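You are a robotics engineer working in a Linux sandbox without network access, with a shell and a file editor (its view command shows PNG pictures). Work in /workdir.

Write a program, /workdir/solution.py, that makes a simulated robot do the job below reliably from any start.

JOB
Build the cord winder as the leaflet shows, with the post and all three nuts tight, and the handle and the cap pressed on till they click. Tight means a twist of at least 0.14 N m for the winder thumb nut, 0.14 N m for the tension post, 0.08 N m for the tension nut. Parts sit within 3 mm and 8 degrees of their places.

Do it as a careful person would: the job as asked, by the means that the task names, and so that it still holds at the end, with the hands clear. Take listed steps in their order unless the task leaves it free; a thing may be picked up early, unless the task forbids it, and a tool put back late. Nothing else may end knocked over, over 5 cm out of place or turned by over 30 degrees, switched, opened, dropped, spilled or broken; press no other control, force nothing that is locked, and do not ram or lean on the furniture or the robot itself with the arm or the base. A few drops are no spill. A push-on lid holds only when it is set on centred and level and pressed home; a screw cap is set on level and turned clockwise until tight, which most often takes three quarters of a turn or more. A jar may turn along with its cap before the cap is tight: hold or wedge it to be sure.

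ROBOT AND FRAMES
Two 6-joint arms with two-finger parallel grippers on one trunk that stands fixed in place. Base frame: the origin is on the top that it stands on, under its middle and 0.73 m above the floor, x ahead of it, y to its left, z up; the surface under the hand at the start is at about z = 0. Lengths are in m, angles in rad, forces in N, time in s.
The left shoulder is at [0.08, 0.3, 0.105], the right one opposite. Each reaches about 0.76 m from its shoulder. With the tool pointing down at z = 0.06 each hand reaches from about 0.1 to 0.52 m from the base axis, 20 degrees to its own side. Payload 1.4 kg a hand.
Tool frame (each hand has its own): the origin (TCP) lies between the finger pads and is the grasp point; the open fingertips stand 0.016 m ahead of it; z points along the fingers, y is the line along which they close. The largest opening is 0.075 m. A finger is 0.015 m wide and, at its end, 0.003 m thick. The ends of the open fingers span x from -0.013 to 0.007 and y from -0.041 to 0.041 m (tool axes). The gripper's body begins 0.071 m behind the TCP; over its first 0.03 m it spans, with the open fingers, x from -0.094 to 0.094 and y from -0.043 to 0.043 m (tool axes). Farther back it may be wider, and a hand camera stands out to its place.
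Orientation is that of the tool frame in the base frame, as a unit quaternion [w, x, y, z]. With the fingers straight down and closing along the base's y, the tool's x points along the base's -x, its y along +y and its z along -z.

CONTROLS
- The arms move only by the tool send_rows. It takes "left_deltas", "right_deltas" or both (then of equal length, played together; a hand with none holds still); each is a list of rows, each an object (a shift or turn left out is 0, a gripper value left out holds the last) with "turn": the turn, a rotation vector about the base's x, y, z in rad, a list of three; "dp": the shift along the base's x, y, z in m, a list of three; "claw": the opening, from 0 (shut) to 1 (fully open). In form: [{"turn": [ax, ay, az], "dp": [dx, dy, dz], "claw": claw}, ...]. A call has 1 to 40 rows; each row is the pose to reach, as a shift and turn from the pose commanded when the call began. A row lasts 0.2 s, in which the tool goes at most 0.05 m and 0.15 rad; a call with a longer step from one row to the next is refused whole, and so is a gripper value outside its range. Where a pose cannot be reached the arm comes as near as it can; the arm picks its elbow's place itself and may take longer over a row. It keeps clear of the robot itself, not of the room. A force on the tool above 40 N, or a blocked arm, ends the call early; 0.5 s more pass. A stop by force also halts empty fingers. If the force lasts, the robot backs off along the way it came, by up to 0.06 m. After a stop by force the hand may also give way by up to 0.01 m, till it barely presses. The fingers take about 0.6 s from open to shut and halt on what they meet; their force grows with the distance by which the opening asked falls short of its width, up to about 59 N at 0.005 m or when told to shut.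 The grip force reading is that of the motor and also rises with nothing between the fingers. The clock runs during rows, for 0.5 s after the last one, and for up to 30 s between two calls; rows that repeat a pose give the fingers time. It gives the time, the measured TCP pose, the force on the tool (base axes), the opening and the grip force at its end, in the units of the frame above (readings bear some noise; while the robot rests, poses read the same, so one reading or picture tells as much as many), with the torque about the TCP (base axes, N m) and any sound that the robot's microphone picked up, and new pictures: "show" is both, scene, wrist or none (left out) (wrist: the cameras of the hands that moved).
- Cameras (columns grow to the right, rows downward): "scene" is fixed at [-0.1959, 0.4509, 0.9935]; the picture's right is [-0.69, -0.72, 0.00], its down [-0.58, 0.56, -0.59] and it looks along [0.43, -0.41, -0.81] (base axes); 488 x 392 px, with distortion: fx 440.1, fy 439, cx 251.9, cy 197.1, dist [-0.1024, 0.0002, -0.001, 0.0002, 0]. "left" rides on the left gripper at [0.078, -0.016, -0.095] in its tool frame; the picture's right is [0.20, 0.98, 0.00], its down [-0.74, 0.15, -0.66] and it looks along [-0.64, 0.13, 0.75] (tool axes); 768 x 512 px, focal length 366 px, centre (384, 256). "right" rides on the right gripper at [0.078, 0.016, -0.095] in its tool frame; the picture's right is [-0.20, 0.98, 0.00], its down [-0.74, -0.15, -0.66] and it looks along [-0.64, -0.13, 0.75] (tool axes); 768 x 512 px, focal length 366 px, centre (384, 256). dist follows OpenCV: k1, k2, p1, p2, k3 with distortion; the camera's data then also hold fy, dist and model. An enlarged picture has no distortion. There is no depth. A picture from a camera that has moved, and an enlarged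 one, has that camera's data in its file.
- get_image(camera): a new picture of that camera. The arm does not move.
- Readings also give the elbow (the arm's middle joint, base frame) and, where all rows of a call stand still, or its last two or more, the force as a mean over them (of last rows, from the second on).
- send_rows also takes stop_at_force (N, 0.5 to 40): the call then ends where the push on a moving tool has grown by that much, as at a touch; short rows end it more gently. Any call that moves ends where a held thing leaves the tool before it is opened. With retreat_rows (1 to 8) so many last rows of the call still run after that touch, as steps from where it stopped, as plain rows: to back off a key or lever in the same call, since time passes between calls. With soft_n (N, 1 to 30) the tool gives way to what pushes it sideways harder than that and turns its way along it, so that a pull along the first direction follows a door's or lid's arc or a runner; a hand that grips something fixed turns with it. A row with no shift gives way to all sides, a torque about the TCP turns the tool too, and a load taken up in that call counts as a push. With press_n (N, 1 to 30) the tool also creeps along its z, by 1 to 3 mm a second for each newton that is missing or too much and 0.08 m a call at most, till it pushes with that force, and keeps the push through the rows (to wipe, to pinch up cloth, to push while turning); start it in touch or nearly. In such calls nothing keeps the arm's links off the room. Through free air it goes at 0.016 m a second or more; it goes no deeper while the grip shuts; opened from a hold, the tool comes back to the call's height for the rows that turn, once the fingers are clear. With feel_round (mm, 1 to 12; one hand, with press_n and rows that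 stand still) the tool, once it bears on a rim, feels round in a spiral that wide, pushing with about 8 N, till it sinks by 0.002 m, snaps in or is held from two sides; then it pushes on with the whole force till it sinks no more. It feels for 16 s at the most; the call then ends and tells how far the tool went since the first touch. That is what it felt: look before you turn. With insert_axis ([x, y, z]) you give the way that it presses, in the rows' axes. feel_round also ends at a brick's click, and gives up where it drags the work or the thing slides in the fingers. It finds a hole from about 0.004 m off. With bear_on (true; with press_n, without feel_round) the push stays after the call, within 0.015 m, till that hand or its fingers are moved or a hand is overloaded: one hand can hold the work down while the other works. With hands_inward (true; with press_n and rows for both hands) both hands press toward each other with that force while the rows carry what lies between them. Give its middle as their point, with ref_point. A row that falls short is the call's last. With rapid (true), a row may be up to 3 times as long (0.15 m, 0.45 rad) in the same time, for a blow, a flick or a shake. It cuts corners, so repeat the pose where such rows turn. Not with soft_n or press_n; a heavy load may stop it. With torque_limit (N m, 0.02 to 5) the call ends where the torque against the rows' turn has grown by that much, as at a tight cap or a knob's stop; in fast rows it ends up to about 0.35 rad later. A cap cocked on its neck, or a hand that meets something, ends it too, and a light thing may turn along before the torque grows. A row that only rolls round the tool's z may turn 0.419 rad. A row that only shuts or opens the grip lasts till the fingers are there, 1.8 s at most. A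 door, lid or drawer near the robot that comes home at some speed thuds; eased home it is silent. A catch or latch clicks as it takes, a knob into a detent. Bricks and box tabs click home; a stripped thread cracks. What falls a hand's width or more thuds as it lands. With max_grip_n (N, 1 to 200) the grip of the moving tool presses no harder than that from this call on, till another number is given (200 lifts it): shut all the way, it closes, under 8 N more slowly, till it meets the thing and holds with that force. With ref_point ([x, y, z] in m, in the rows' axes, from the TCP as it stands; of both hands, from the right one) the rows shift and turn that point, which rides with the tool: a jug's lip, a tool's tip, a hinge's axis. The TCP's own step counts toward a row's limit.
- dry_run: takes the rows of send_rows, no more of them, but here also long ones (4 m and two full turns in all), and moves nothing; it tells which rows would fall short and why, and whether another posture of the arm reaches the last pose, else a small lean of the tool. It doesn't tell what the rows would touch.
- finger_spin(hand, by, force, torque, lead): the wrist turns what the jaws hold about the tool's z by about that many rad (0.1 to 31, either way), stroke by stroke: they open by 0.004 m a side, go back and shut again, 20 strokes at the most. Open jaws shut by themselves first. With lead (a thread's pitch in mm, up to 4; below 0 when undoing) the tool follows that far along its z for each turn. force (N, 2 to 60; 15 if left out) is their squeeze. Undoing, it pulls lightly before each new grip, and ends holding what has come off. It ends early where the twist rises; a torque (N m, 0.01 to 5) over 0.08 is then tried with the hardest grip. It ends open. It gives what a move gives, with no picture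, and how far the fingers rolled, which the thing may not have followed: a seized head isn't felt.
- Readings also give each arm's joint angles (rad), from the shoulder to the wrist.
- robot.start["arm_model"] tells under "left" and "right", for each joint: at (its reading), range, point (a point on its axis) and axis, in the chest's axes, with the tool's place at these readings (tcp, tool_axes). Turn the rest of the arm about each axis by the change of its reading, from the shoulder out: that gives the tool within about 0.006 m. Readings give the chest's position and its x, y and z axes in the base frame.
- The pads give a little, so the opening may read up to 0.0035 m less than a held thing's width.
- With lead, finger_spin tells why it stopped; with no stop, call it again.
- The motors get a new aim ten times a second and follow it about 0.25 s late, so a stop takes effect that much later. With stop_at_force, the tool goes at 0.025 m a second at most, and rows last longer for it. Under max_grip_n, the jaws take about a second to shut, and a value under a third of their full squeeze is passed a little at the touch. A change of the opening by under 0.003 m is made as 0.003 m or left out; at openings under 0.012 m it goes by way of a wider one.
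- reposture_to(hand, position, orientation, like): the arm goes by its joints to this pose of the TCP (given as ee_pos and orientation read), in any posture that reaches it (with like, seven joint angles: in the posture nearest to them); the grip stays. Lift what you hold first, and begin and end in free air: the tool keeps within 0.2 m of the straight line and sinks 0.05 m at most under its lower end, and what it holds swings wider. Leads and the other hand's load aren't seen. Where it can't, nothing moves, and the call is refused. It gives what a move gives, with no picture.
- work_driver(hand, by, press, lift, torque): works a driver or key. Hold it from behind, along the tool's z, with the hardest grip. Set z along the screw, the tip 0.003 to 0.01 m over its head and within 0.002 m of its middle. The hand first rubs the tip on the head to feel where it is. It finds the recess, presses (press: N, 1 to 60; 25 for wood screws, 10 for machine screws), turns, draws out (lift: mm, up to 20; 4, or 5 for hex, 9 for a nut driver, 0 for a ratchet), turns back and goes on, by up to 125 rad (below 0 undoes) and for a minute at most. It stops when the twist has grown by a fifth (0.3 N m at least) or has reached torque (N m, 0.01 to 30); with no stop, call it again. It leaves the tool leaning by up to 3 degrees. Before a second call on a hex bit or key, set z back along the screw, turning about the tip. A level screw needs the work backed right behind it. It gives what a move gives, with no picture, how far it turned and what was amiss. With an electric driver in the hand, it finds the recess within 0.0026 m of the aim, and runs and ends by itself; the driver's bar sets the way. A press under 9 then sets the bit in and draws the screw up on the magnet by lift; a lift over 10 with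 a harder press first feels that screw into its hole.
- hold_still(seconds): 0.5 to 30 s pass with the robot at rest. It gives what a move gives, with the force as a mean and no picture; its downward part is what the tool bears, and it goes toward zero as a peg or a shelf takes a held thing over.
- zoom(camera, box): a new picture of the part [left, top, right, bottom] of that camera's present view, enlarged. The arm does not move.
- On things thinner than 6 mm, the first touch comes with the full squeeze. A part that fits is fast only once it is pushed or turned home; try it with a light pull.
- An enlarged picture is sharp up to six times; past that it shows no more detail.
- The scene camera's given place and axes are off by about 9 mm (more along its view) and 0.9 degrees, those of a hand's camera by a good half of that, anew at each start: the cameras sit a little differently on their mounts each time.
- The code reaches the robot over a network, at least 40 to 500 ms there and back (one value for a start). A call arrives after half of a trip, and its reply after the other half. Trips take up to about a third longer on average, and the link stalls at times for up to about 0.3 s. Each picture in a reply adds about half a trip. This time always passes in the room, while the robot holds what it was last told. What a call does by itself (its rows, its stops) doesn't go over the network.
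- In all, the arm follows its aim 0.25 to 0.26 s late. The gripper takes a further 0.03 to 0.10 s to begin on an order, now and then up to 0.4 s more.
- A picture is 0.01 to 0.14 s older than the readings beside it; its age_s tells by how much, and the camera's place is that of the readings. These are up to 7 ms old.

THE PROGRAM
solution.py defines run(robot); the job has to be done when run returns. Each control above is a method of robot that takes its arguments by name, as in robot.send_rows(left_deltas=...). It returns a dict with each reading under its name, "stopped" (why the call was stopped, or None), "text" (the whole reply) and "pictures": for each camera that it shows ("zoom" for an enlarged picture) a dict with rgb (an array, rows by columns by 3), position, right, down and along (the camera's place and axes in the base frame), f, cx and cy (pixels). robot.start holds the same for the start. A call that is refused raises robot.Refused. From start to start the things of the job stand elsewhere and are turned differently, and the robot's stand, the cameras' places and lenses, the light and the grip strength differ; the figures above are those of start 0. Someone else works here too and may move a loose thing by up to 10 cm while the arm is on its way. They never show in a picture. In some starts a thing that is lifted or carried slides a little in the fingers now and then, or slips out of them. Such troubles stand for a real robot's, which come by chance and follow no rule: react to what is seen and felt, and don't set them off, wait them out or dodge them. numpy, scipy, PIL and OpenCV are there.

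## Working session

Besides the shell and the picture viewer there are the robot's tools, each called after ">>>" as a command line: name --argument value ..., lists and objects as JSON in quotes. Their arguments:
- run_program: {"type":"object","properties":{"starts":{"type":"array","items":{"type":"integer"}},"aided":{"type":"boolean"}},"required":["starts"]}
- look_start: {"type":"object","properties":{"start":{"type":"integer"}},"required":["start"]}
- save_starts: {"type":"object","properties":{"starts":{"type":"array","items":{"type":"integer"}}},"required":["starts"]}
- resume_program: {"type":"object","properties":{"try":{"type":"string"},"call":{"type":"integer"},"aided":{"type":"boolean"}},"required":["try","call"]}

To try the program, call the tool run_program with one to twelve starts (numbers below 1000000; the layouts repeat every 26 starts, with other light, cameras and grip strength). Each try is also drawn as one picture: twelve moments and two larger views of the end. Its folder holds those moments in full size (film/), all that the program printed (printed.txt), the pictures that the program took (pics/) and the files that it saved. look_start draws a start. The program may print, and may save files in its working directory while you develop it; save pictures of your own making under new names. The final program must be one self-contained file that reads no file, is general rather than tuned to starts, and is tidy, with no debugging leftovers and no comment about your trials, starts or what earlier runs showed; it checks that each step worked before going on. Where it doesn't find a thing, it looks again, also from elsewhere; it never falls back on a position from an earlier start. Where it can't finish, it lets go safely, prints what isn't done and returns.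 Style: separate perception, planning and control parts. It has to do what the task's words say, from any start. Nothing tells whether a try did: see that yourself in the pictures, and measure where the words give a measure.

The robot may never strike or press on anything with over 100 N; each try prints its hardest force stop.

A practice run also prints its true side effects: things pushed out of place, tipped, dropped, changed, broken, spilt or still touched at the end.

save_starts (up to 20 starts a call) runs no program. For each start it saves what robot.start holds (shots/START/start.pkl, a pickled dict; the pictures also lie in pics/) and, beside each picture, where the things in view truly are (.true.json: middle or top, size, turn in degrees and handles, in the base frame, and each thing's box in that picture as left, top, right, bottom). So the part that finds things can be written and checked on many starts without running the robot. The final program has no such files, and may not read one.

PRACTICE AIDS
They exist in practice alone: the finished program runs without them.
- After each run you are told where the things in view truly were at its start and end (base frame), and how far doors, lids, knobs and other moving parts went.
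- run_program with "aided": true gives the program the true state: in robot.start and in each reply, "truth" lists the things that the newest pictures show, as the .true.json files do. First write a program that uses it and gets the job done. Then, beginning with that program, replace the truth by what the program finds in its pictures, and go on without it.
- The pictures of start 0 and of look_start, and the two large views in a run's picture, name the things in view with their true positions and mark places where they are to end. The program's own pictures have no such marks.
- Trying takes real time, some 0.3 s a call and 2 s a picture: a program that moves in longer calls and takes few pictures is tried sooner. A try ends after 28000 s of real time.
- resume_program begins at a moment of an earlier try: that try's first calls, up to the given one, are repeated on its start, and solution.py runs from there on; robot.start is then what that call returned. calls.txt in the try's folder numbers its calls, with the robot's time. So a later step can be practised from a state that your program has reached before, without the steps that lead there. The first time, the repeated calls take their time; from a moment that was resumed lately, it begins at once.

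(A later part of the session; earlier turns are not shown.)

```bash
cd /workdir && wc -l src/*.py && cat src/a_geometry.py src/g_planning.py src/h_control.py
```

```text
   253 src/a_geometry.py
   189 src/b_mesh.py
   188 src/c_models.py
   215 src/d_picture.py
   206 src/e_calibration.py
   340 src/f_finding.py
   210 src/f_scanning.py
   503 src/g_planning.py
   222 src/h_control.py
   170 src/i_rig.py
   199 src/i_survey.py
   288 src/j_skills.py
   382 src/k_job.py
  3365 total
import copy
import functools
import itertools
import numpy as np
import cv2
from scipy import ndimage
from scipy.sparse.csgraph import dijkstra
from scipy.spatial import ConvexHull
from scipy.spatial.transform import Rotation

cv2.setNumThreads(1)

# ======================================================================================
# Geometry and kinematics
# ======================================================================================

MM = 0.001
DEG = np.pi / 180
EX, EY, EZ = np.eye(3)


def unit(v):
    v = np.asarray(v, float)
    return v / np.maximum(np.linalg.norm(v, axis=-1, keepdims=True), 1e-12)


def rot(vector):
    return cv2.Rodrigues(np.asarray(vector, float))[0]


def rotvec(matrix):
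    return Rotation.from_matrix(matrix).as_rotvec()


def pose(position=(0, 0, 0), rotation=None):
    T = np.eye(4)
    T[:3, 3] = position
    if rotation is not None:
        T[:3, :3] = rotation
    return T


def inv(T):
    back = np.array(T)
    back[..., :3, :3] = T[..., :3, :3].swapaxes(-1, -2)
    back[..., :3, 3:] = -back[..., :3, :3] @ T[..., :3, 3:]
    return back


def apply(T, points):
    return np.asarray(points, float) @ T[:3, :3].T + T[:3, 3]


def apply_each(poses, points):
    """The points as placed by each of several poses."""
    return points @ poses[..., :3, :3].swapaxes(-1, -2) + poses[..., None, :3, 3]


def twist(axis, point=(0, 0, 0)):
    K = np.zeros((4, 4))
    K[:3, :3] = np.cross(np.eye(3), axis)
    K[:3, 3] = np.cross(point, axis)
    return K


def hinged(K, angles):
    """The poses that turn by the angles about the axis of a twist."""
    angles = np.asarray(angles, float)[..., None, None]
    return np.eye(4) + np.sin(angles) * K + (1 - np.cos(angles)) * (K @ K)


def shifted(T, shift):
    T = np.array(T)
    T[..., :3, 3] += shift
    return T


def turned(T, vector, about=None):
    """T turned by a rotation vector (outer axes) about a point, by default its own origin."""
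    about = T[:3, 3] if about is None else np.asarray(about, float)
    R = rot(vector)
    return pose(about + R @ (T[:3, 3] - about), R @ T[:3, :3])


def nudged(T, step):
    """T after a step of six numbers: a shift and a turn about its own origin, in outer axes."""
    return pose(T[:3, 3] + step[:3], rot(step[3:]) @ T[:3, :3])


def difference(T, reference):
    """The step of six numbers that takes reference to T."""
    return np.r_[T[:3, 3] - reference[:3, 3], rotvec(T[:3, :3] @ reference[:3, :3].T)]


def swing_between(a, b):
    """The shortest rotation vector that takes direction a to direction b."""
    axis = np.cross(a, b)
    size = np.linalg.norm(axis)
    if size < 1e-9:
        return np.zeros(3) if np.dot(a, b) > 0 else np.pi * unit(np.cross(a, [0.3, 0.5, 0.8]))
    return axis / size * np.arctan2(size, np.dot(a, b))


def angle_between(a, b):
    return np.arctan2(np.linalg.norm(np.cross(a, b)), np.dot(a, b))


def wrap(angle, period=2 * np.pi):
    return (angle + period / 2) % period - period / 2


def heading(angle):
    return np.array([np.cos(angle), np.sin(angle), 0.0])


def azimuth(v):
    return np.arctan2(v[..., 1], v[..., 0])


def lattice(*axes):
    return np.stack(np.meshgrid(*axes, indexing="ij"), -1).reshape(-1, len(axes))


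def tilt_of(T):
    """The angle between a frame's z and the vertical."""
    return np.arccos(np.clip(T[..., 2, 2], -1, 1))


def spun(T, angles):
    """The poses of T turned about the vertical through its origin."""
    return hinged(twist(EZ, T[:3, 3]), angles) @ T


def full_circle(count):
    return np.arange(count) * 2 * np.pi / count


def upright(x, y, z=0.0, yaw=0.0):
    return pose([x, y, z], rot(yaw * EZ))


def spread_of(shift, turn):
    """The covariance of a step of six numbers, from the standard deviations of its shift and turn."""
    return np.diag(np.r_[np.broadcast_to(shift, 3), np.broadcast_to(turn, 3)] ** 2.0)


def in_axes(R, spread):
    """A covariance of steps, given in a frame with rotation R, in the outer axes."""
    both = np.kron(np.eye(2), R)
    return both @ spread @ both.T


def carry(offset):
    """The matrix that gives the step of a point at an offset from the step of the origin."""
    matrix = np.eye(6)
    matrix[:3, 3:] = np.cross(offset, np.eye(3))
    return matrix


class Grid:
    """Square cells over the robot's surroundings; rows run along x and columns along y."""

    def __init__(self, pitch):
        self.pitch, self.corner = pitch, np.array([-0.4, -1.05])
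        self.shape = (round(1.35 / pitch), round(2.1 / pitch))
        self.x, self.y = (self.corner[:, None, None] + np.indices(self.shape) * pitch).astype(np.float32)

    def index(self, points):
        cells = np.round((np.asarray(points)[..., :2] - self.corner) / self.pitch).astype(int)
        return np.clip(cells[..., 0], 0, self.shape[0] - 1), np.clip(cells[..., 1], 0, self.shape[1] - 1)

    def polygon(self, points):
        """Points in the form that OpenCV draws."""
        return np.round((np.asarray(points)[..., 1::-1] - self.corner[::-1]) / self.pitch).astype(np.int32)

    def distance_to(self, point):
        return np.hypot(self.x - point[0], self.y - point[1])


class Kinematics:
    """One arm as the robot reads it. Joints: yaw, shoulder, elbow, pitch, swing, roll; all zero with the tool down."""

    AXES = np.array([EZ, EY, EY, EY, EX, EZ])
    POINTS = np.array([[0, 0, 0], [0.02, 0, 0], [0.02, 0, 0.264], [0.265, 0, 0.324],
                       [0.265, 0, 0.25], [0.265, 0, 0.25]])
    TWISTS = np.array([twist(axis, point) for axis, point in zip(AXES, POINTS)])
    TOOL = pose([0.221, 0, 0.0837], np.diag([-1.0, 1.0, -1.0]))
    ZERO = np.array([0, 0, 1, 1, 1, 0]) * np.pi / 2
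    REAL_JOINTS = [0, 1, 3, 4, 5, 6]
    # The robot keeps these spheres of the tool's frame (x, y, z, radius) off the axis under the shoulder.
    GUARD = np.array([(-27, 0, -40, 128), (76, 15, -94, 90), (76, -15, -94, 90), (-38, 0, -66, 136)]) * MM

    def __init__(self, side, start):
        model = start["arm_model"][side]
        self.side, self.mirror = side, 1 if side == "left" else -1
        self.signs = np.array([-self.mirror, 1, 1, 1, self.mirror, self.mirror])
        self.origin = np.array([*model["point"][0][:2], start["chest position"][2]])
        limits = (np.array(model["range"])[self.REAL_JOINTS].T - self.ZERO) * self.signs
        self.lower, self.upper, self.barred = limits.min(0), limits.max(0), np.zeros((0, 6))

    def from_reply(self, reply):
        """The joint angles that agree best with the rounded angles and tool pose in a reply."""
        q = (np.array(reply[self.side + "_joint angles"])[self.REAL_JOINTS] - self.ZERO) * self.signs
        w, x, y, z = reply[self.side + "_orientation"]
        read = pose(reply[self.side + "_ee_pos"], Rotation.from_quat([x, y, z, w]).as_matrix())
        weights = np.repeat([6.0, 0.7], 3)
        J = self.jacobian(q) * weights[:, None]
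        return q + np.linalg.solve(J.T @ J + np.eye(6), J.T @ (difference(read, self.forward(q)) * weights))

    def links(self, q):
        """How each link has moved from where it is at zero angles."""
        moves = hinged(self.TWISTS, q)
        moves[..., 0, :3, 3] += self.origin
        for i in range(1, 6):
            moves[..., i, :, :] = moves[..., i - 1, :, :] @ moves[..., i, :, :]
        return moves

    def forward(self, q):
        return self.links(q)[..., 5, :, :] @ self.TOOL

    def jacobian(self, q, point=None):
        """The step of a point that rides with the tool, by default the TCP, for a step of each joint."""
        links = self.links(q)
        point = (links[5] @ self.TOOL)[:3, 3] if point is None else point
        axes = np.einsum("nij,nj->ni", links[:, :3, :3], self.AXES)
        pivots = np.einsum("nij,nj->ni", links[:, :3, :3], self.POINTS) + links[:, :3, 3]
        return np.vstack([np.cross(axes, point - pivots).T, axes.T])

    def inverse(self, T):
        """The elbow-up joint angles for tool poses, not a number where too far; limits are not checked."""
        moved = T @ inv(self.TOOL)
        wrist = moved[..., :3, :3] @ self.POINTS[4] + moved[..., :3, 3] - self.origin
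        yaw = azimuth(wrist)
        R = hinged(self.TWISTS[0], -yaw) @ moved
        lean = np.arctan2(R[..., 0, 2], R[..., 2, 2])
        swing = -np.arcsin(np.clip(R[..., 1, 2], -1, 1))
        roll = np.arctan2(R[..., 1, 0], R[..., 1, 1])
        upper, fore, hand = np.diff(self.POINTS[1:5], axis=0)
        x = np.hypot(wrist[..., 0], wrist[..., 1]) - self.POINTS[1, 0] - hand[2] * np.sin(lean)
        z = wrist[..., 2] - hand[2] * np.cos(lean)
        a, b = np.linalg.norm(upper), np.linalg.norm(fore)
        cosine = (x * x + z * z - a * a - b * b) / (2 * a * b)
        bend = np.arccos(np.where(np.abs(cosine) < 0.97, cosine, np.nan))
        shoulder = np.arctan2(x, z) - np.arctan2(b * np.sin(bend), a + b * cosine)
        elbow = bend - np.arctan2(fore[0], fore[2])
        return np.stack([yaw, shoulder, elbow, lean - shoulder - elbow, swing, roll], -1)

    def margin(self, q):
        """About how far the joints may turn before one is at its end, or the robot bars the way."""
        guards = apply_each(self.forward(q), self.GUARD[:, :3]) - self.origin
        gaps = np.linalg.norm(np.maximum(guards, [-np.inf, -np.inf, 0]), axis=-1) - self.GUARD[:, 3]
        barred = np.linalg.norm((q[..., None, :] - self.barred) * [1, 1, 1, 0.6, 0.5, 0.3], axis=-1) - 0.08
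        return np.nan_to_num(np.concatenate([q - self.lower, self.upper - q, 4 * gaps, barred], -1).min(-1), nan=-1.0)


# ======================================================================================
# Planning: free space, routes, grasps and places
# ======================================================================================

LEANS = np.array([0, 8, 16, 24, 30, 33, 36, 40, 45, 50, 56, -8, -16, -24, -32, -37, -41, -45, -52]) * DEG
CLEAR_SIGHT = unit([0, -0.38, 1])  # in a hand camera's axes: midway between the fingertips and the picture's edge


class Room:
    """The table and everything that is known to stand on it."""

    HORIZON = 30 * MM

    def __init__(self, things=()):
        self.things = list(things)

    def without(self, *things):
        return Room(thing for thing in self.things if thing not in things)

    def of_shape(self, *meshes):
        return [thing for thing in self.things if thing.mesh in meshes]

    def put(self, mesh, *poses):
        """Let the things of one shape be those at the given poses."""
        self.things = [thing for thing in self.things if thing.mesh is not mesh] + [Thing(mesh, T) for T in poses]

    def gaps(self, centres, radii, horizon):
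        """The gap between each sphere and the nearest thing, as far as a horizon."""
        gaps, radii = np.full(len(centres), horizon), np.broadcast_to(radii, len(centres))
        squares = np.einsum("ij,ij->i", centres, centres)
        for thing in self.things:
            middle, reach = thing.middle, thing.mesh.size + horizon
            near = np.flatnonzero(squares - 2 * np.einsum("ij,j->i", centres, middle) + middle @ middle < (radii + reach) ** 2)
            if len(near):
                distances = thing.mesh.distance(apply(inv(thing.pose), centres[near])) - radii[near]
                gaps[near] = np.minimum(gaps[near], distances)
        return gaps

    def gaps_of(self, spheres):
        """For each set of spheres (x, y, z, radius), the least gap to a thing."""
        return self.gaps(spheres[..., :3].reshape(-1, 3), spheres[..., 3].ravel(), self.HORIZON).reshape(spheres.shape[:-1]).min(-1)

    def clearance(self, spheres):
        """The same, counting the table too."""
        return np.minimum(self.gaps_of(spheres), (spheres[..., 2] - spheres[..., 3]).min(-1))


def placed_spheres(poses, spheres):
    centres = apply_each(poses, spheres[:, :3])
    return np.concatenate([centres, np.broadcast_to(spheres[:, 3:], (*centres.shape[:-1], 1))], -1)


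def backed_off(hand, lift, draw=0.0):
    """A hand's pose raised by lift and drawn back along its fingers."""
    return shifted(hand, lift * EZ - draw * hand[..., :3, 2])


class Body:
    """One arm in the room, with its fingers at some gap and perhaps a load, given as spheres in the hand's frame."""

    LEVERS = np.array([0.45, 0.45, 0.4, 0.25, 0.2, 0.14])
    FOLDS = np.array([[-0.2, 0.12, -0.12, 0.0], [-0.62, 0.42, -0.1, 0.0]])
    MARGIN, JOINT_MARGIN = 16 * MM, 0.04
    # The leeways that a route keeps, the most careful first, and how they have to grow with the distance from its ends.
    LEEWAYS, GROWTH = np.array([[16, 90, 10], [16, 16, 10], [4, 4, 2]]) * MM, np.array([0.15, 0.6, 0.15])

    def __init__(self, arm, room, gap, load=None):
        self.arm, self.room = arm, room
        self.spheres = hand_spheres(gap) if load is None else np.vstack([hand_spheres(gap), load])

    def spheres_at(self, q):
        links = self.arm.links(q)
        spheres = [placed_spheres(links[..., i, :, :], group) for i, group in ARM_SPHERES.items()]
        return np.concatenate([*spheres, placed_spheres(self.arm.hand(q), self.spheres)], -2)

    def clearance(self, q):
        return self.room.clearance(self.spheres_at(q))

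    def leeways(self, q):
        """The gap to things, the height over the table and the distance from the arm's own limits."""
        spheres = self.spheres_at(q)
        return np.stack([self.room.gaps_of(spheres), (spheres[..., 2] - spheres[..., 3]).min(-1), self.arm.kinematics.margin(q) / 4], -1)

    def reaches(self, q):
        return self.arm.kinematics.margin(q) > self.JOINT_MARGIN

    def approach_cost(self, hands, lift, draw=0.0, needed=0.0):
        """What it costs to come to each of the hand's poses, along the fingers by draw and then down by lift.

        It is infinite where it cannot be done."""
        way = [backed_off(hands, height) for height in (0, *np.arange(6 * MM, lift, 12 * MM), lift)]
        way += [backed_off(hands, lift, share * draw) for share in (0.5, 1) if draw]
        q = self.arm.solve(np.stack(way, 1))
        margins = self.arm.kinematics.margin(q).min(1)
        costs, able = np.full(len(hands), np.inf), margins > self.JOINT_MARGIN
        if able.any():
            able[able] = self.clearance(q[able, 0]) > needed
        if able.any():
            gaps = self.clearance(q[able, 1:]).min(1)
            tight = np.maximum(1 - gaps / (7 * MM), 0)
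            costs[able] = np.where(gaps > needed, 0.1 / margins[able] + 4 * tight ** 2, np.inf)
        return costs

    def distances(self, these, those):
        return np.linalg.norm((these[:, None] - those) * self.LEVERS, axis=-1)

    def between(self, a, b):
        return np.linspace(a, b, int(np.linalg.norm((b - a) * self.LEVERS) / (12 * MM)) + 3)[1:-1]
< truncated lines 379-714 >
... the pixels to a millimetre of table; zero where the hand's camera would not see it."""
    cameras = view.arm.camera(q)
    seen = apply_each(inv(cameras), points)
    pixels = view.picture.project(seen)
    u, v = np.clip(pixels, 0, view.picture.bounds[1]).astype(int).transpose(2, 0, 1)
    clear = view.picture.contains(pixels, 20) & (seen[..., 2] > 0.05) & ~view.hand_mask(view.picture, 16)[v, u]
    distances = np.linalg.norm(seen, axis=-1)
    steepness = (cameras[:, None, 2, 3] - points[:, 2]) / distances
    return clear * (steepness > 0.45) * view.picture.f * MM / distances * np.sqrt(np.abs(steepness))


def viewing_postures(body, start, point, radius, avoid=(), axis=None):
    """Joint angles that give a near, slanting and unhindered view of a point, the best first.

    avoid: directions not to look from. axis: a level direction along which to look, if it can be done."""
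    arm = body.arm
    lean, side, roll, distances = lattice([-0.5, -0.25, 0, 0.25, 0.5, 0.8], [-0.6, -0.3, 0, 0.3, 0.6], np.linspace(-1.9, 1.9, 9),
                                          [0.19, 0.23, 0.28, 0.35]).T
    hands = upright(*point, azimuth(point - arm.kinematics.origin)) @ hinged(twist(EY), -lean) @ hinged(twist(EX), side)
    hands = hands @ hinged(twist(EZ), roll) @ pose(rotation=Kinematics.TOOL[:3, :3])
    targets = apply(arm.mount, CLEAR_SIGHT * distances[:, None])
    hands[:, :3, 3] -= np.einsum("nij,nj->ni", hands[:, :3, :3], targets)
    q = arm.solve(hands)
    able = body.reaches(q) & (hands[:, 2, 3] > 0.08)
    q, distances, directions = q[able], distances[able], unit((hands[able] @ arm.mount)[:, :3, 3] - point)
    costs = (np.arccos(directions[:, 2]) / (38 * DEG) - 1) ** 2 * 3 + 8 * np.abs(distances - 4.2 * radius)
    costs += np.linalg.norm((q - start) * Body.LEVERS, axis=1)
    for direction in avoid:
        costs += 4 * np.maximum(directions @ direction - 0.5, 0)
    if axis is not None:
        costs += 8 * np.maximum(0.55 - np.abs(directions @ axis), 0)
    lines = point + directions[:, None] * np.linspace(radius + 12 * MM, 0.17, 12)[:, None]
    gaps = body.room.gaps(lines.reshape(-1, 3), 0.0, Room.HORIZON).reshape(-1, 12).min(1)
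    return q[np.argsort(costs + 3 * np.maximum(1 - gaps / min(radius, 15 * MM), 0))]


def screwing_arcs(body, hand, axis, needed):
    """The unbroken ranges of turns about a vertical axis through which the hand can go, each as lowest and highest."""
    turns = np.arange(-6.3, 6.3, 0.05)
    q = body.arm.solve(hinged(twist(EZ, axis), turns) @ hand)
    free = body.arm.kinematics.margin(q) > 0.08
    free[free] = body.clearance(q[free]) > needed
    return [(turns[span][0], turns[span][-1]) for span, in ndimage.find_objects(ndimage.label(free)[0])]


def arc_nearest(arcs, least=40 * DEG):
    """Of the arcs that are not shorter than least, the one nearest to no turn at all, or None."""
    return min((arc for arc in arcs if arc[1] - arc[0] > least), key=lambda arc: max(arc[0], -arc[1]), default=None)


def first_reachable(body, start, postures):
    """The route to the first of the postures that is clear of everything and can be got to, or None."""
    clear = []
    for batch in np.array_split(postures, len(postures) // 60 + 1):
        if len(batch) and len(clear) < 8:
            clear += list(batch[(body.clearance(batch) > Body.MARGIN + 4 * MM) & body.reaches(batch)])
    tries = [(q, False) for q in clear[:8]] + [(q, True) for q in clear[:1]]
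    return next(filter(None, (body.route(start, *goal) for goal in tries)), None)


# ======================================================================================
# Control: the arms
# ======================================================================================

class Trouble(Exception):
    """A step did not go as planned; the job looks again and tries anew."""


class OutOfSight(Trouble):
    """No camera can be brought near a place."""


class Arm:
    """Moves one arm by its joints, making up for their friction, and keeps what it last read."""

    STIFFNESS = np.array([100.0, 120.0, 100.0, 10.0, 10.0, 10.0])
    ROW_SHIFT, ROW_TURN, ROWS = 0.048, 0.145, 40

    def __init__(self, robot, model):
        self.robot, self.model, self.side, self.kinematics = robot, model, model.side, model.kinematics
        self.q, self.lag, self.reply = self.kinematics.from_reply(robot.start), np.zeros(6), robot.start
        self.heard, self.squeezing = "", False
        self.lose_track()

    @staticmethod
    def drag(q):
        """By how much each joint trails its command; friction grows with the load on it."""
        reach = 0.264 * np.sin(q[1]) + 0.25 * np.cos(q[1] + q[2] - 0.24)
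        return np.array([5, max(33 * reach - 1, 4), 9.3, 5 + 6 * abs(q[1:4].sum()), 5 + 6 * abs(q[4]), 6.3]) * 1e-3

    @property
    def gap(self):
        return self.reply[self.side + "_finger_gap"]

    @property
    def force(self):
        return np.array(self.reply[self.side + "_contact_force"])

    @property
    def hand(self):
        return self.model.hand(self.q, self.lag)

    def read(self, reply, path=()):
        """Take in a reply; the joints are taken to have come there along the path."""
        q = self.kinematics.from_reply(reply)
        trail = np.array([self.q, *path]) if len(path) else np.array([self.q, q])
        steps = np.diff(trail, axis=0)
        share = np.abs(steps) + 1e-9
        for step in steps + (q - trail[-1]) * share / share.sum(0):
            self.lag = np.clip(self.lag - step / TrueArm.PLAY, -1, 1)
        self.q, self.reply = q, reply

    @property
    def twist(self):
        """The moment with which the hand turns what it holds clockwise, as seen from above."""
        return self.reply[self.side + "_moment"][2]

    def lose_track(self):
        """Take the readings for the command, which is no longer known exactly."""
        self.aim, self.sent, self.way, self.adrift = self.q, self.kinematics.forward(self.q), np.zeros(6), True

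    def reposture(self, q):
        """Let the robot go to the joint angles by itself, which also makes its command known."""
        T = self.kinematics.forward(q)
        x, y, z, w = Rotation.from_matrix(T[:3, :3]).as_quat()
        try:
            self.read(self.robot.reposture_to(hand=self.side, position=T[:3, 3].round(4).tolist(), orientation=[w, x, y, z]))
        except self.robot.Refused as refusal:
            raise Trouble(f"a move of the {self.side} arm was refused: {refusal}") from None
        self.aim, self.sent, self.way, self.adrift = np.array(q), T, np.zeros(6), False

    def command(self, aims, path=(), claw=None, **options):
        """Send joint commands as rows, splitting the steps that are too long and rounding them as the robot does."""
        rows, last = [], self.aim
        for aim in np.clip(aims, self.kinematics.lower + 0.004, self.kinematics.upper - 0.004):
            step = difference(self.kinematics.forward(aim), self.kinematics.forward(last))
            turn = max(np.linalg.norm(step[3:]), np.abs(aim - last).max())
            count = int(max(np.linalg.norm(step[:3]) / self.ROW_SHIFT, turn / self.ROW_TURN)) + 1
            rows, last = [*rows, *np.linspace(last, aim, count + 1)[1:]], aim
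        while rows:
            steps = np.array([difference(T, self.sent) for T in self.kinematics.forward(np.array(rows[:self.ROWS]))])
            steps = np.c_[steps[:, :3].round(4), steps[:, 3:].round(3)]
            count = next((i for i, step in enumerate(steps) if np.linalg.norm(step[3:]) > 2.9), len(steps))
            deltas = [{"dp": step[:3].tolist(), "turn": step[3:].tolist()} for step in steps[:count]]
            if claw is not None:
                deltas[0]["claw"], self.squeezing = float(np.clip(claw / FULL_OPENING, 0, 1)), claw == 0
            try:
                reply = self.robot.send_rows(**{self.side + "_deltas": deltas}, **options)
            except self.robot.Refused as refusal:
                self.adrift = True
                raise Trouble(f"a move of the {self.side} arm was refused: {refusal}") from None
            self.aim, self.sent, rows = rows[count - 1], nudged(self.sent, steps[count - 1]), rows[count:]
            self.heard += str(reply.get("heard", ""))
            if reply["stopped"] or "out of reach" in reply["text"]:
                self.read(reply)
                if not reply["stopped"] and not self.adrift:
                    self.kinematics.barred = np.vstack([self.kinematics.barred, self.q])
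                self.lose_track()
                raise Trouble(f"the {self.side} arm was stopped: {reply['stopped'] or 'out of reach'}")
        self.read(reply, path)

    def follow(self, path, push=0.0, **options):
        """Run through readings, one for each row, each joint commanded ahead by its friction."""
        aims, last = [], self.q
        for q in path:
            moving = np.abs(q - last) > 4e-4
            self.way, last = np.where(moving, np.sign(q - last), self.way), np.where(moving, q, last)
            aims.append(q + self.way * self.drag(q))
        self.command(np.array(aims) + push, path, **options)

    def move(self, waypoints, speed=1.0, **options):
        """Run the joints straight from one waypoint to the next, slowing down at each."""
        path, last = [], self.q
        for q in waypoints:
            poses = self.kinematics.forward(np.linspace(last, q, 9))
            steps = np.array([difference(b, a) for a, b in zip(poses, poses[1:])])
            rows = 8 * max(np.linalg.norm(steps[:, :3], axis=1).max() / 0.042, np.linalg.norm(steps[:, 3:], axis=1).max() / 0.13)
            path += [last + share * (q - last) for share in eased(rows / speed)]
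            last = q
        self.follow(path, **options)

    def line(self, goal, pace, start=None):
        """Readings that take the true hand straight to a pose, by about pace metres a row."""
        start = self.model.hand(self.q) if start is None else start
        step = difference(goal, start)
        rows = max(np.linalg.norm(step[:3]) / pace, np.linalg.norm(step[3:]) / 0.12)
        path = self.model.solve(np.array([nudged(start, share * step) for share in eased(rows)]))
        if self.kinematics.margin(path).min() < 0:
            raise Trouble(f"the {self.side} arm cannot reach that far")
        return path

    def glide(self, goal, pace=15 * MM, **options):
        self.follow(self.line(goal, pace), **options)

    def withdraw(self, lift, draw=0.0):
        """Rise straight, then draw back along the fingers."""
        top = backed_off(self.hand, lift)
        self.follow([*self.line(top, 10 * MM), *(self.line(backed_off(top, 0, draw), 15 * MM, top) if draw else ())])

    def rise(self, most):
        """Go straight up as far as the arm can, up to a height."""
        heights = np.linspace(most, 0, 7)[:-1]
        able = self.kinematics.margin(self.model.solve(np.array([backed_off(self.hand, height) for height in heights]))) > 0.02
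        if able.any():
            self.withdraw(heights[able.argmax()])

    def touch_down(self, T, point, expected, most):
        """Sink slowly from the pose T till a point of the hand's frame is held up. Gives how far it got, or None."""
        for depth in np.arange(expected + 5 * MM, most + 5 * MM, 3 * MM):
            self.glide(shifted(T, -depth * EZ), 2.5 * MM)
            sunk = (apply(T, point) - apply(self.hand, point))[2]
            if sunk < depth - 3.8 * MM:
                return sunk
        return None

    def settle(self, T, point):
        """Make up for what a point of the hand's frame has fallen short of the pose T. Gives what is left of that."""
        for _ in range(3):
            miss = apply(T, point) - apply(self.hand, point)
            if np.linalg.norm(miss[:2]) < 1.8 * MM and miss[2] > -1.2 * MM or miss[2] < -6 * MM:
                break
            self.glide(shifted(T, 0.3 * miss))
        return apply(T, point) - apply(self.hand, point)

    def wound(self, q, point, wrench):
        """By how much the joints' commands must lead for the hand to exert a force at a point, and a moment."""
        return self.model.sensitivity(q, self.lag, point)[:, :6].T @ wrench / self.STIFFNESS

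    def exert(self, point, force=(0, 0, 0), moment=(0, 0, 0)):
        lead = self.wound(self.q, point, np.r_[force, moment])
        self.command([self.q + lead + np.clip(lead, -self.drag(self.q), self.drag(self.q))] * 2)

    def relax(self):
        self.way = np.zeros(6)
        self.command([self.q])

    def circle(self, hand, axis, start, end, force=0.0, **options):
        """Turn the hand's pose about a vertical axis from one angle to another, pressing down with a force."""
        turns = start + (end - start) * eased(abs(end - start) / 0.135)
        path = self.model.solve(hinged(twist(EZ, axis), turns) @ hand)
        push = np.array([self.wound(q, axis, np.r_[0, 0, -force, 0, 0, 0]) for q in path])
        self.follow(path, push, **options)

    def trim(self, point, target, tolerance, tries=6):
        """Bring a point of the hand's frame over a target, moving only the wrist, whose steps are the finest."""
        for _ in range(tries):
            now = apply(self.hand, point)
            if np.linalg.norm((target - now)[:2]) < tolerance:
                break
            step = np.zeros(6)
            step[3:5] = np.linalg.solve(self.model.sensitivity(self.q, self.lag, now)[:2, 3:5], (target - now)[:2])
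            step[np.abs(step) < 0.45 * tolerance / Body.LEVERS] = 0
            self.way = np.sign(step)
            self.command([self.q + step + self.way * (self.drag(self.q) + TrueArm.PLAY * (self.way * self.lag + 1))])

    def set_gap(self, gap):
        self.command([self.aim], claw=gap, max_grip_n=200)

    def grip(self, force):
        self.command([self.aim], claw=0.0, max_grip_n=force)

    def view(self):
        reply = self.robot.get_image(camera=self.side)
        return View(self.model, self.q, self.lag, self.gap, Picture(reply["pictures"][self.side]))

    def enlarged(self, view, point, radius):
        """An enlarged picture of what lies within a radius of a point."""
        seen = apply(inv(view.camera), point)
        size = np.array([view.picture.width, view.picture.height])
        half = np.clip(view.picture.f * radius / max(seen[2], 0.03), 43, 255) * np.array([1.5, 1])
        middle = np.clip(view.picture.project(seen), half, size - half)
        reply = self.robot.zoom(camera=self.side, box=np.r_[middle - half, middle + half].astype(int).tolist())
        return Picture(reply["pictures"]["zoom"])


def eased(rows):
    """The shares of a way at the ends of about so many rows, beginning and ending slowly."""
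    count = int(np.ceil(rows + 2.2)) if rows > 0.8 else 1 + int(rows > 0.3)
    paces = np.minimum(np.minimum(np.arange(1, count + 1) * 0.45, np.arange(count, 0, -1) ** 1.5 * 0.17), 1)
    return np.cumsum(paces) / paces.sum()
```

```bash
cd /workdir && sed -n 105,445p src/g_planning.py
```

```text
    def distances(self, these, those):
        return np.linalg.norm((these[:, None] - those) * self.LEVERS, axis=-1)

    def between(self, a, b):
        return np.linspace(a, b, int(np.linalg.norm((b - a) * self.LEVERS) / (12 * MM)) + 3)[1:-1]

    def shaft(self, q):
        """A posture and those straight above it, as far as the hand can rise without coming nearer to anything."""
        shaft, least = [q], min(self.clearance(q) - 1.5 * MM, self.MARGIN)
        for top in self.arm.solve(np.array([shifted(self.arm.hand(q), lift * MM * EZ) for lift in (25, 50, 75, 110)])):
            if not self.reaches(top) or self.clearance(np.vstack([self.between(q, top), top])).min() < least:
                break
            shaft.append(top)
        return np.array(shaft)

    def stopovers(self, shaft, count):
        """Postures by which to leave a shaft: with the shoulder raised, with the arm folded, and some by chance."""
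        top = shaft[-1]
        reach = max(np.linalg.norm((self.arm.hand(top)[:3, 3] - self.arm.kinematics.origin)[:2]), 0.2)
        raised = [top - np.eye(6)[1] * lift * MM / reach for lift in (45, 100, 170)]
        folded = [top + share * np.r_[0, fold - top[1:5], 0] for fold, share in zip(self.FOLDS[[0, 0, 1]], (0.45, 1, 1))]
        chance = np.random.default_rng(0).normal(0, [0.25, 0.2, 0.2, 0.3, 0.3, 0.7], (count, 6))
        return np.vstack([raised, folded, folded[-1] * (np.arange(6) < 5), np.resize([top, *raised, *folded], chance.shape) + chance])

    def route(self, start, goal, thorough=True):
        """Joint angles to pass through, the goal included, or None."""
        shafts = [self.shaft(q) for q in (start, goal)]
        stages = [(self.LEEWAYS[0], 0)] + [(leeways, 14) for leeways in self.LEEWAYS if thorough]
        return next(filter(None, (self.connect(shafts, *stage) for stage in stages)), None)

    def connect(self, shafts, wanted, count):
        """The shortest route from the foot of one shaft to that of the other which keeps the wanted leeways, or None."""
        ends, goal = np.vstack(shafts), len(shafts[0])
        floors = self.leeways(ends) - 1.5 * MM

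        def is_clear(q):
            needed = (floors + self.distances(q, ends)[..., None] * self.GROWTH).min(1)
            return (self.leeways(q) >= np.minimum(needed, wanted)).all(1)

        @functools.cache
        def is_open(a, b):
            q = self.between(nodes[a], nodes[b])
            in_shaft = a == 0 and b < goal or b == goal and goal < a < len(ends)
            return in_shaft or all(is_clear(batch).all() for batch in (q[::4], q))

        nodes = np.vstack([self.stopovers(shaft, count) for shaft in shafts])
        nodes = np.vstack([ends, nodes[is_clear(nodes)]])
        lengths = self.distances(nodes, nodes) + 30 * MM
        while (onward := dijkstra(lengths, indices=goal, return_predecessors=True)[1])[0] >= 0:
            path = [0]
            while path[-1] != goal:
                path.append(onward[path[-1]])
            closed = next((leg for leg in zip(path, path[1:]) if not is_open(*leg)), None)
            if closed is None:
                return list(nodes[path[1:]])
            lengths[closed] = lengths[closed[::-1]] = np.inf
        return None


class Grasp:
    """A pose of the hand in a part's frame, and the width of the part between the fingers."""

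    PAD, THIN = np.array([0, 0, 10 * MM]), 6 * MM
    ROOM_TO_TAKE, ROOM_TO_LEAVE, OVER_GROUND = (13 * MM, 7 * MM), 6 * MM, 1.5 * MM

    def __init__(self, kind, hand, width, cost=0.0):
        self.kind, self.hand, self.width, self.cost = kind, hand, width, cost

    @property
    def lean(self):
        """The angle between the fingers and the part's downward axis."""
        return np.pi - tilt_of(self.hand)

    @property
    def span(self):
        """The gap that open fingers need; more than the width where they stand askew to the part."""
        return self.width + 22 * MM * (abs(self.hand[2, 1]) > 0.2)

    @property
    def load(self):
        return placed_spheres(inv(self.hand), self.kind.skin)

    @property
    def key(self):
        """The same for grasps that differ only by a turn that the part allows."""
        rows = self.hand[:3] if self.kind.sides else self.hand[2]
        return (self.width, *np.round(rows * [15, 15, 15, 300]).ravel())

    def closed(self, hand=None):
        """The grasp once the fingers, from this or another pose, have brought the part's axis midway between them."""
        hand = self.hand if hand is None else hand
        pad = apply(hand, self.PAD)
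        hand = turned(hand, swing_between(hand[:3, 1], hand[:3, 1] * [1, 1, 0]), pad)
        return Grasp(self.kind, shifted(hand, -(pad @ hand[:3, 1]) * hand[:3, 1]), self.width, self.cost)


def closing_directions(part, waist, awkward):
    R = part.pose[:3, :3]
    if part.kind.sides:
        directions = [R @ heading(angle * DEG) for angle in part.kind.sides[waist]]
        return [d for d in directions if abs(d[2]) < 0.5]
    level = np.cross(R[:, 2], EZ)
    if np.linalg.norm(level) > 0.55:
        rolls = [0, 18, -18, 30, -30, 42, -42][:7 if part.kind.waists[waist, 0] < Grasp.THIN / 2 else 3]
        variants = lattice([0, 30, -30], rolls) * DEG if awkward else [(0, 0)]
        return [rot(skew * EZ) @ rot(roll * R[:, 2]) @ unit(sign * level) for sign in (1, -1) for skew, roll in variants]
    directions = [unit(np.cross(R[:, 2], heading(angle))) for angle in full_circle(24)]
    return [d for d in directions if abs(d[2]) < 0.3]


def grasps_of(part, ground=0.0, awkward=False):
    """The ways in which the fingers fit round a part as it lies over a ground; the awkward ones turn it as they close."""
    kind, T, grasps = part.kind, part.pose, []
    back, rise = inv(T), T[2, 2]
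    for waist, (radius, low, high) in enumerate(kind.waists):
        if 2 * radius < Grasp.THIN and not awkward:
            continue
        heights = [low + 6 * MM] if rise > 0.8 else [high - 6 * MM] if rise < -0.8 else np.linspace(low + 5 * MM, high - 3 * MM, 3)
        if kind.reversible and abs(rise) < 0.8:
            heights = [*heights[::2], *(kind.height - heights[::2])]
        for closing in closing_directions(part, waist, awkward):
            down = -T[:3, 2] * np.sign(rise) if abs(rise) > 0.8 else unit(closing * closing[2] - EZ)
            for lean in LEANS:
                along = rot(closing * lean) @ down
                R = np.c_[np.cross(closing, along), closing, along]
                for height in heights:
                    hand = back @ pose(apply(T, height * EZ) - R @ Grasp.PAD, R)
                    if rise > 0.6:
                        hand = shifted(hand, max(low - apply(hand, FINGER_TIP)[:, 2].min(), 0) * EZ)
                    lowest = apply(T @ hand, FINGER_TIP)[:, 2].min() - abs(closing[2]) * (radius + 8 * MM)
                    hand = shifted(hand, max(ground + Grasp.OVER_GROUND - lowest, 0) * back[:3, 2])
                    cost = 2.0 * waist + (lean / (50 * DEG)) ** 2 + 6 * abs(closing[2]) + 4 * abs(hand[2, 1])
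                    grasps.append(Grasp(kind, hand, 2 * radius, cost))
    return grasps


def room_below(part, grasp, gap, ground):
    """How far open fingers could sink from a grasp before they meet the ground or a ledge of the part."""
    tips = apply(part.pose @ grasp.hand, np.vstack([FINGER_TIP + sign * (gap / 2 + 1.5 * MM) * EY for sign in (1, -1)]))
    depths = [depth for depth in np.arange(0, 6, 0.5) * MM if part.mesh.distance(apply(inv(part.pose), tips - depth * EZ)).min() < 0]
    return min([tips[:, 2].min() - ground, *depths])


class Taking:
    """A grasp that an arm can come down on, with the gap to which it opens."""

    LIFT, DRAW = 15 * MM, 23 * MM

    def __init__(self, arm, grasp, gap, cost):
        self.arm, self.grasp, self.gap, self.cost = arm, grasp, gap, cost


def takings_of(arm, room, part, grasps):
    """The grasps that the arm can make, the cheapest first."""
    found, others = [], room.without(part)
    for span in {grasp.span for grasp in grasps}:
        waiting = [grasp for grasp in grasps if grasp.span == span]
        for extra, spare in enumerate(Grasp.ROOM_TO_TAKE):
            if not waiting:
                break
            gap = min(span + spare, FULL_OPENING)
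            hands = part.pose @ np.array([grasp.hand for grasp in waiting])
            costs = Body(arm, others, gap).approach_cost(hands, Taking.LIFT, Taking.DRAW)
            for i in np.flatnonzero(costs < np.inf):
                touches = part.mesh.distance(apply(waiting[i].hand, hand_spheres(gap)[:, :3])).min() < 1.5 * MM
                if touches or others.clearance(placed_spheres(hands[i], hand_spheres(waiting[i].width))) < -MM:
                    costs[i] = np.inf
            found += [Taking(arm, g, gap, g.cost + cost + 1.5 * extra) for g, cost in zip(waiting, costs) if cost < np.inf]
            waiting = [g for g, cost in zip(waiting, costs) if cost > 2]
    return sorted(found, key=lambda taking: taking.cost)


def shove_along(arm, room, part, ground, way):
    """The place behind a part, as a Taking, from which the shut fingers can slide it along a way; or None."""
    leans, rolls = lattice([0, 14, 26, 35, 42, 47, 52], np.arange(-105, 106, 15)).T * DEG
    hands = upright(0, 0, 0, azimuth(part.middle - arm.kinematics.origin)) @ hinged(twist(EY), -leans) @ hinged(twist(EZ), rolls)
    hands = hands @ pose(rotation=Kinematics.TOOL[:3, :3])
    spheres, forward = hand_spheres(0.0), unit(way)
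    tips = placed_spheres(hands, spheres[spheres[:, 2] > 14 * MM])
    hands[:, :3, 3] = [*part.middle[:2], ground + Grasp.OVER_GROUND] - np.c_[tips[..., :2].mean(1), (tips[..., 2] - tips[..., 3]).min(1)]
    for _ in range(40):
        hands[Room([part]).gaps_of(placed_spheres(hands, spheres)) < 4 * MM, :3, 3] -= 2.5 * MM * forward
    costs = Body(arm, room, 0.0).approach_cost(hands, Taking.LIFT, Taking.DRAW) + 3 * leans + 1 - np.abs(hands[:, :3, 1] @ forward)
    body = Body(arm, room.without(part), 0.0)
    for i in np.argsort(costs)[:np.isfinite(costs).sum()]:
        q = arm.solve(np.array([shifted(hands[i], share * way) for share in np.linspace(0, 1.1, 12)]))
        if body.reaches(q).all() and body.clearance(q).min() > -0.5 * MM:
            return Taking(arm, Grasp(part.kind, inv(part.pose) @ hands[i], 0.0), 0.0, costs[i])
    return None


class Goal:
    """Poses in which a part may be left, each with a cost, and the lift from which it has to come down on them."""

    def __init__(self, poses, costs, lift):
        self.poses, self.costs, self.lift = poses, np.broadcast_to(costs, len(poses)), lift

    def best(self, arm, room, grasp, needed=0.0):
        """The cost and the pose of the best way to leave a part so held, with a gap that is needed to other things."""
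        hands = self.poses @ grasp.hand
        leans = np.pi - tilt_of(hands)
        costs = np.where(leans < 65 * DEG, self.costs + 2 * (leans / (50 * DEG)) ** 2, np.inf)
        body, least, best = Body(arm, room, grasp.width + Grasp.ROOM_TO_LEAVE), np.inf, None
        for batch in np.array_split(np.argsort(costs), len(costs) // 60 + 1):
            batch = batch[costs[batch] < least]
            if len(batch):
                totals = costs[batch] + body.approach_cost(hands[batch], self.lift, needed=needed)
                if totals.min() < least:
                    least, best = totals.min(), self.poses[batch[totals.argmin()]]
        return least, best


def strains_at(arms, spots):
    """How hard it is for each of the arms to work at each of the spots."""
    return np.array([((np.linalg.norm((spots - arm.kinematics.origin)[:, :2], axis=1) - 0.31) / 0.14) ** 4 for arm in arms])


def ways_to_ease(room, arms, part):
    """The level shifts by which a part is free to slide to a roomier or nearer place, the best first."""
    ways = np.array([[0, 0, 0], *(length * MM * heading(angle) for angle in full_circle(24) for length in (25, 45, 65, 85))])
    poses = np.array([[shifted(part.pose, share * way) for share in np.linspace(0, 1, 12)] for way in ways])
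    gaps = room.gaps_of(placed_spheres(poses, part.kind.skin))
    rolling = (1 - np.abs(unit(ways) @ part.pose[:3, 2])) * (abs(part.pose[2, 2]) < 0.5)
    around = room.gaps(part.middle + ways, 0.0, 70 * MM)
    costs = strains_at(arms, part.middle + ways).min(0) + 10 * (1 - around / (70 * MM)) ** 2
    good = (gaps.min(1) > min(gaps[0, 0], 2 * MM) - 1.5 * MM) & (costs < costs[0] - 0.5)
    return ways[good][np.argsort((costs + 2 * rolling)[good])]


def free_spots(room, ground, arms, part, count=8):
    """Roomy places within the outline of ground points that one of the arms reaches with ease, and their costs."""
    faces = ConvexHull(ground[:, :2]).equations
    spots = lattice(np.arange(0.1, 0.62, 0.02), np.arange(-0.56, 0.57, 0.02), [8 * MM])
    spots = spots[(spots[:, :2] @ faces[:, :2].T + faces[:, 2]).max(1) < 0]
    gaps = room.gaps(spots, np.linalg.norm(part.mesh.vertices[:, :2], axis=1).max(), 70 * MM)
    costs = np.where(gaps > 14 * MM, (1 - gaps / (70 * MM)) ** 2 * 6, np.inf) + np.linalg.norm(spots - part.middle, axis=1)
    strains = strains_at(arms, spots)
    costs, chosen = costs + np.min(strains, 0), []
    ranks = costs + 2.0 * (np.max(strains, 0) > 1.5)
    while len(chosen) < count and ranks.min() < 14:
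        chosen.append((spots[ranks.argmin()] * [1, 1, 0], costs[ranks.argmin()]))
        distances = np.linalg.norm(spots - spots[ranks.argmin()], axis=1)
        ranks = np.where(distances < 0.05, np.inf, ranks + 1.5 * (distances < 0.15))
    return chosen


class Layover:
    """Places on the table where a part can be left, no further from upright than it is, each with a cost."""

    TURNS, LIFT = hinged(twist(EZ), full_circle(12)), 35 * MM

    def __init__(self, part, spots, shaky=False):
        self.kind = kind = part.kind
        most = max(tilt_of(part.pose), min(tilt_of(rest) for rest in kind.rests if not self.is_shaky(rest))) + 25 * DEG
        self.rests = [self.settled(kind, rest) for rest in kind.rests if tilt_of(rest) < most and (shaky or not self.is_shaky(rest))]
        self.places = np.array([shifted(self.TURNS, spot) for spot, _ in spots]).reshape(-1, 4, 4)
        self.costs = [np.repeat([cost + 12 * self.is_shaky(rest) for _, cost in spots], len(self.TURNS)) for rest in self.rests]

    def is_shaky(self, rest):
        return not self.kind.stands and abs(rest[2, 2]) > 0.9

    @staticmethod
    def settled(kind, T):
        """The pose on the table with its middle over the origin and, if the part is round, its axis leaning toward x."""
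        if not kind.sides:
            T = turned(T, -azimuth(T[:3, 2]) * EZ)
        return kind.grounded(shifted(T, -apply(T, kind.mesh.centre)), 0.0)

    def look_ahead(self, rooms, goal_for):
        """Add to each place what it costs to take the part on from there; rooms holds the room of each arm."""
        for rest, costs in zip(self.rests, self.costs):
            grasps = {grasp.key: grasp for grasp in grasps_of(Thing(self.kind.mesh, rest, self.kind))}.values()
            grasps = [g for g in grasps if Room().clearance(placed_spheres(rest @ g.hand, hand_spheres(g.width))) > MM]
            onward = np.full(len(costs), np.inf)
            for arm, room in rooms.items():
                ways = [(g.cost + goal_for(g).best(arm, room, g)[0], g) for g in grasps]
                for cost, g in sorted((way for way in ways if way[0] < np.inf), key=lambda way: way[0])[:10]:
                    body = Body(arm, room, min(g.width + Grasp.ROOM_TO_TAKE[0], FULL_OPENING))
                    onward = np.minimum(onward, cost + body.approach_cost(self.places @ rest @ g.hand, Taking.LIFT, Taking.DRAW, MM))
            onward = onward.reshape(-1, len(self.TURNS))
            if abs(rest[2, 2]) > 0.98 and not self.kind.sides:
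                onward[:] = onward.min(1, keepdims=True)
            costs += (onward + sum(np.isinf(np.roll(onward, step, 1)) for step in (1, -1))).ravel()
        return self

    def goal_for(self, grasp):
        """The poses for a part so held: in a rest, or so near it that it drops into it."""
        kind, closing, poses, totals = self.kind, grasp.hand[:3, 1], [np.eye(4)[None]], [[np.inf]]
        for rest, costs in zip(self.rests, self.costs):
            tilts = [tilt_of(rest), np.pi - tilt_of(rest)][:1 + kind.reversible]
            downs = [-rest[2, :3]] if kind.sides else [rot(unit(closing * [1, 1, 0]) * sign * tilt) @ -EZ for tilt in tilts
                                                       for sign in ((1, -1) if np.sin(tilt) > 0.1 else (1,))]
            for down in downs:
                lean = angle_between(down, grasp.hand[:3, 2])
                slacks = (0, 4, -4, 8, -8) if lean > 35 * DEG and not self.is_shaky(rest) else (0,)
                for slack in slacks if abs(down @ closing) < 0.2 and lean < 60 * DEG else ():
                    T = pose(rotation=rot(swing_between(rot(closing * slack * DEG) @ down, -EZ)))
                    if angle_between(T[:3, :3] @ grasp.hand[:3, 2], -EZ) < min(lean + 1e-3, 54 * DEG):
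                        poses.append(self.places @ self.settled(kind, T))
                        totals.append(costs + (slack / 5) ** 2)
        return Goal(np.concatenate(poses), np.concatenate(totals), self.LIFT)


def plan_transfer(rooms, takings, goal_for):
    """The cheapest of the takings, counting the way to leave the part; goal_for gives the Goal for a grasp."""
    best, least, known = None, np.inf, {}
    for taking in takings:
        if taking.cost >= least:
            break
        held = taking.grasp.closed()
        key = taking.arm.side, held.key
        if key not in known:
            known[key] = goal_for(held).best(taking.arm, rooms[taking.arm], held)[0]
        if taking.cost + known[key] < least:
            best, least = taking, taking.cost + known[key]
    return least, best


def plan_fetching(rooms, part, takings, goal_for, spots):
    """The first move on the way to a goal: a taking, and the layover on the table that it leads to, if one is needed."""
    plans, layover = [], None
    for moves in range(1, 5):
        cost, taking = plan_transfer(rooms, takings, goal_for)
        plans.append((cost + 2 * moves, taking, layover))
        if min(plan[0] for plan in plans) < 7 + 6 * moves or not takings or not spots or moves == 4:
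            break
        layover = Layover(part, spots, shaky=True).look_ahead(rooms, goal_for)
        goal_for = layover.goal_for
    return min(plans, key=lambda plan: plan[0])


def random_postures(arm, count=20000):
    """Joint angles with the hand well over the table and its camera looking down."""
    low, high = [-2.0, -0.7, -0.6, -1.7, -0.9, -1.95], [2.0, 0.9, 0.8, -0.08, 0.9, 1.95]
    q = np.random.default_rng(1).uniform(low, high, (count, 6))
    hands = np.concatenate([arm.hand(batch) for batch in np.array_split(q, 20)])
    return q[(hands[:, 2, 3] > 0.09) & (hands[:, 2, 3] < 0.42) & ((hands @ arm.mount)[:, 2, 2] < -0.45)]


def sharpness(view, q, points):
```

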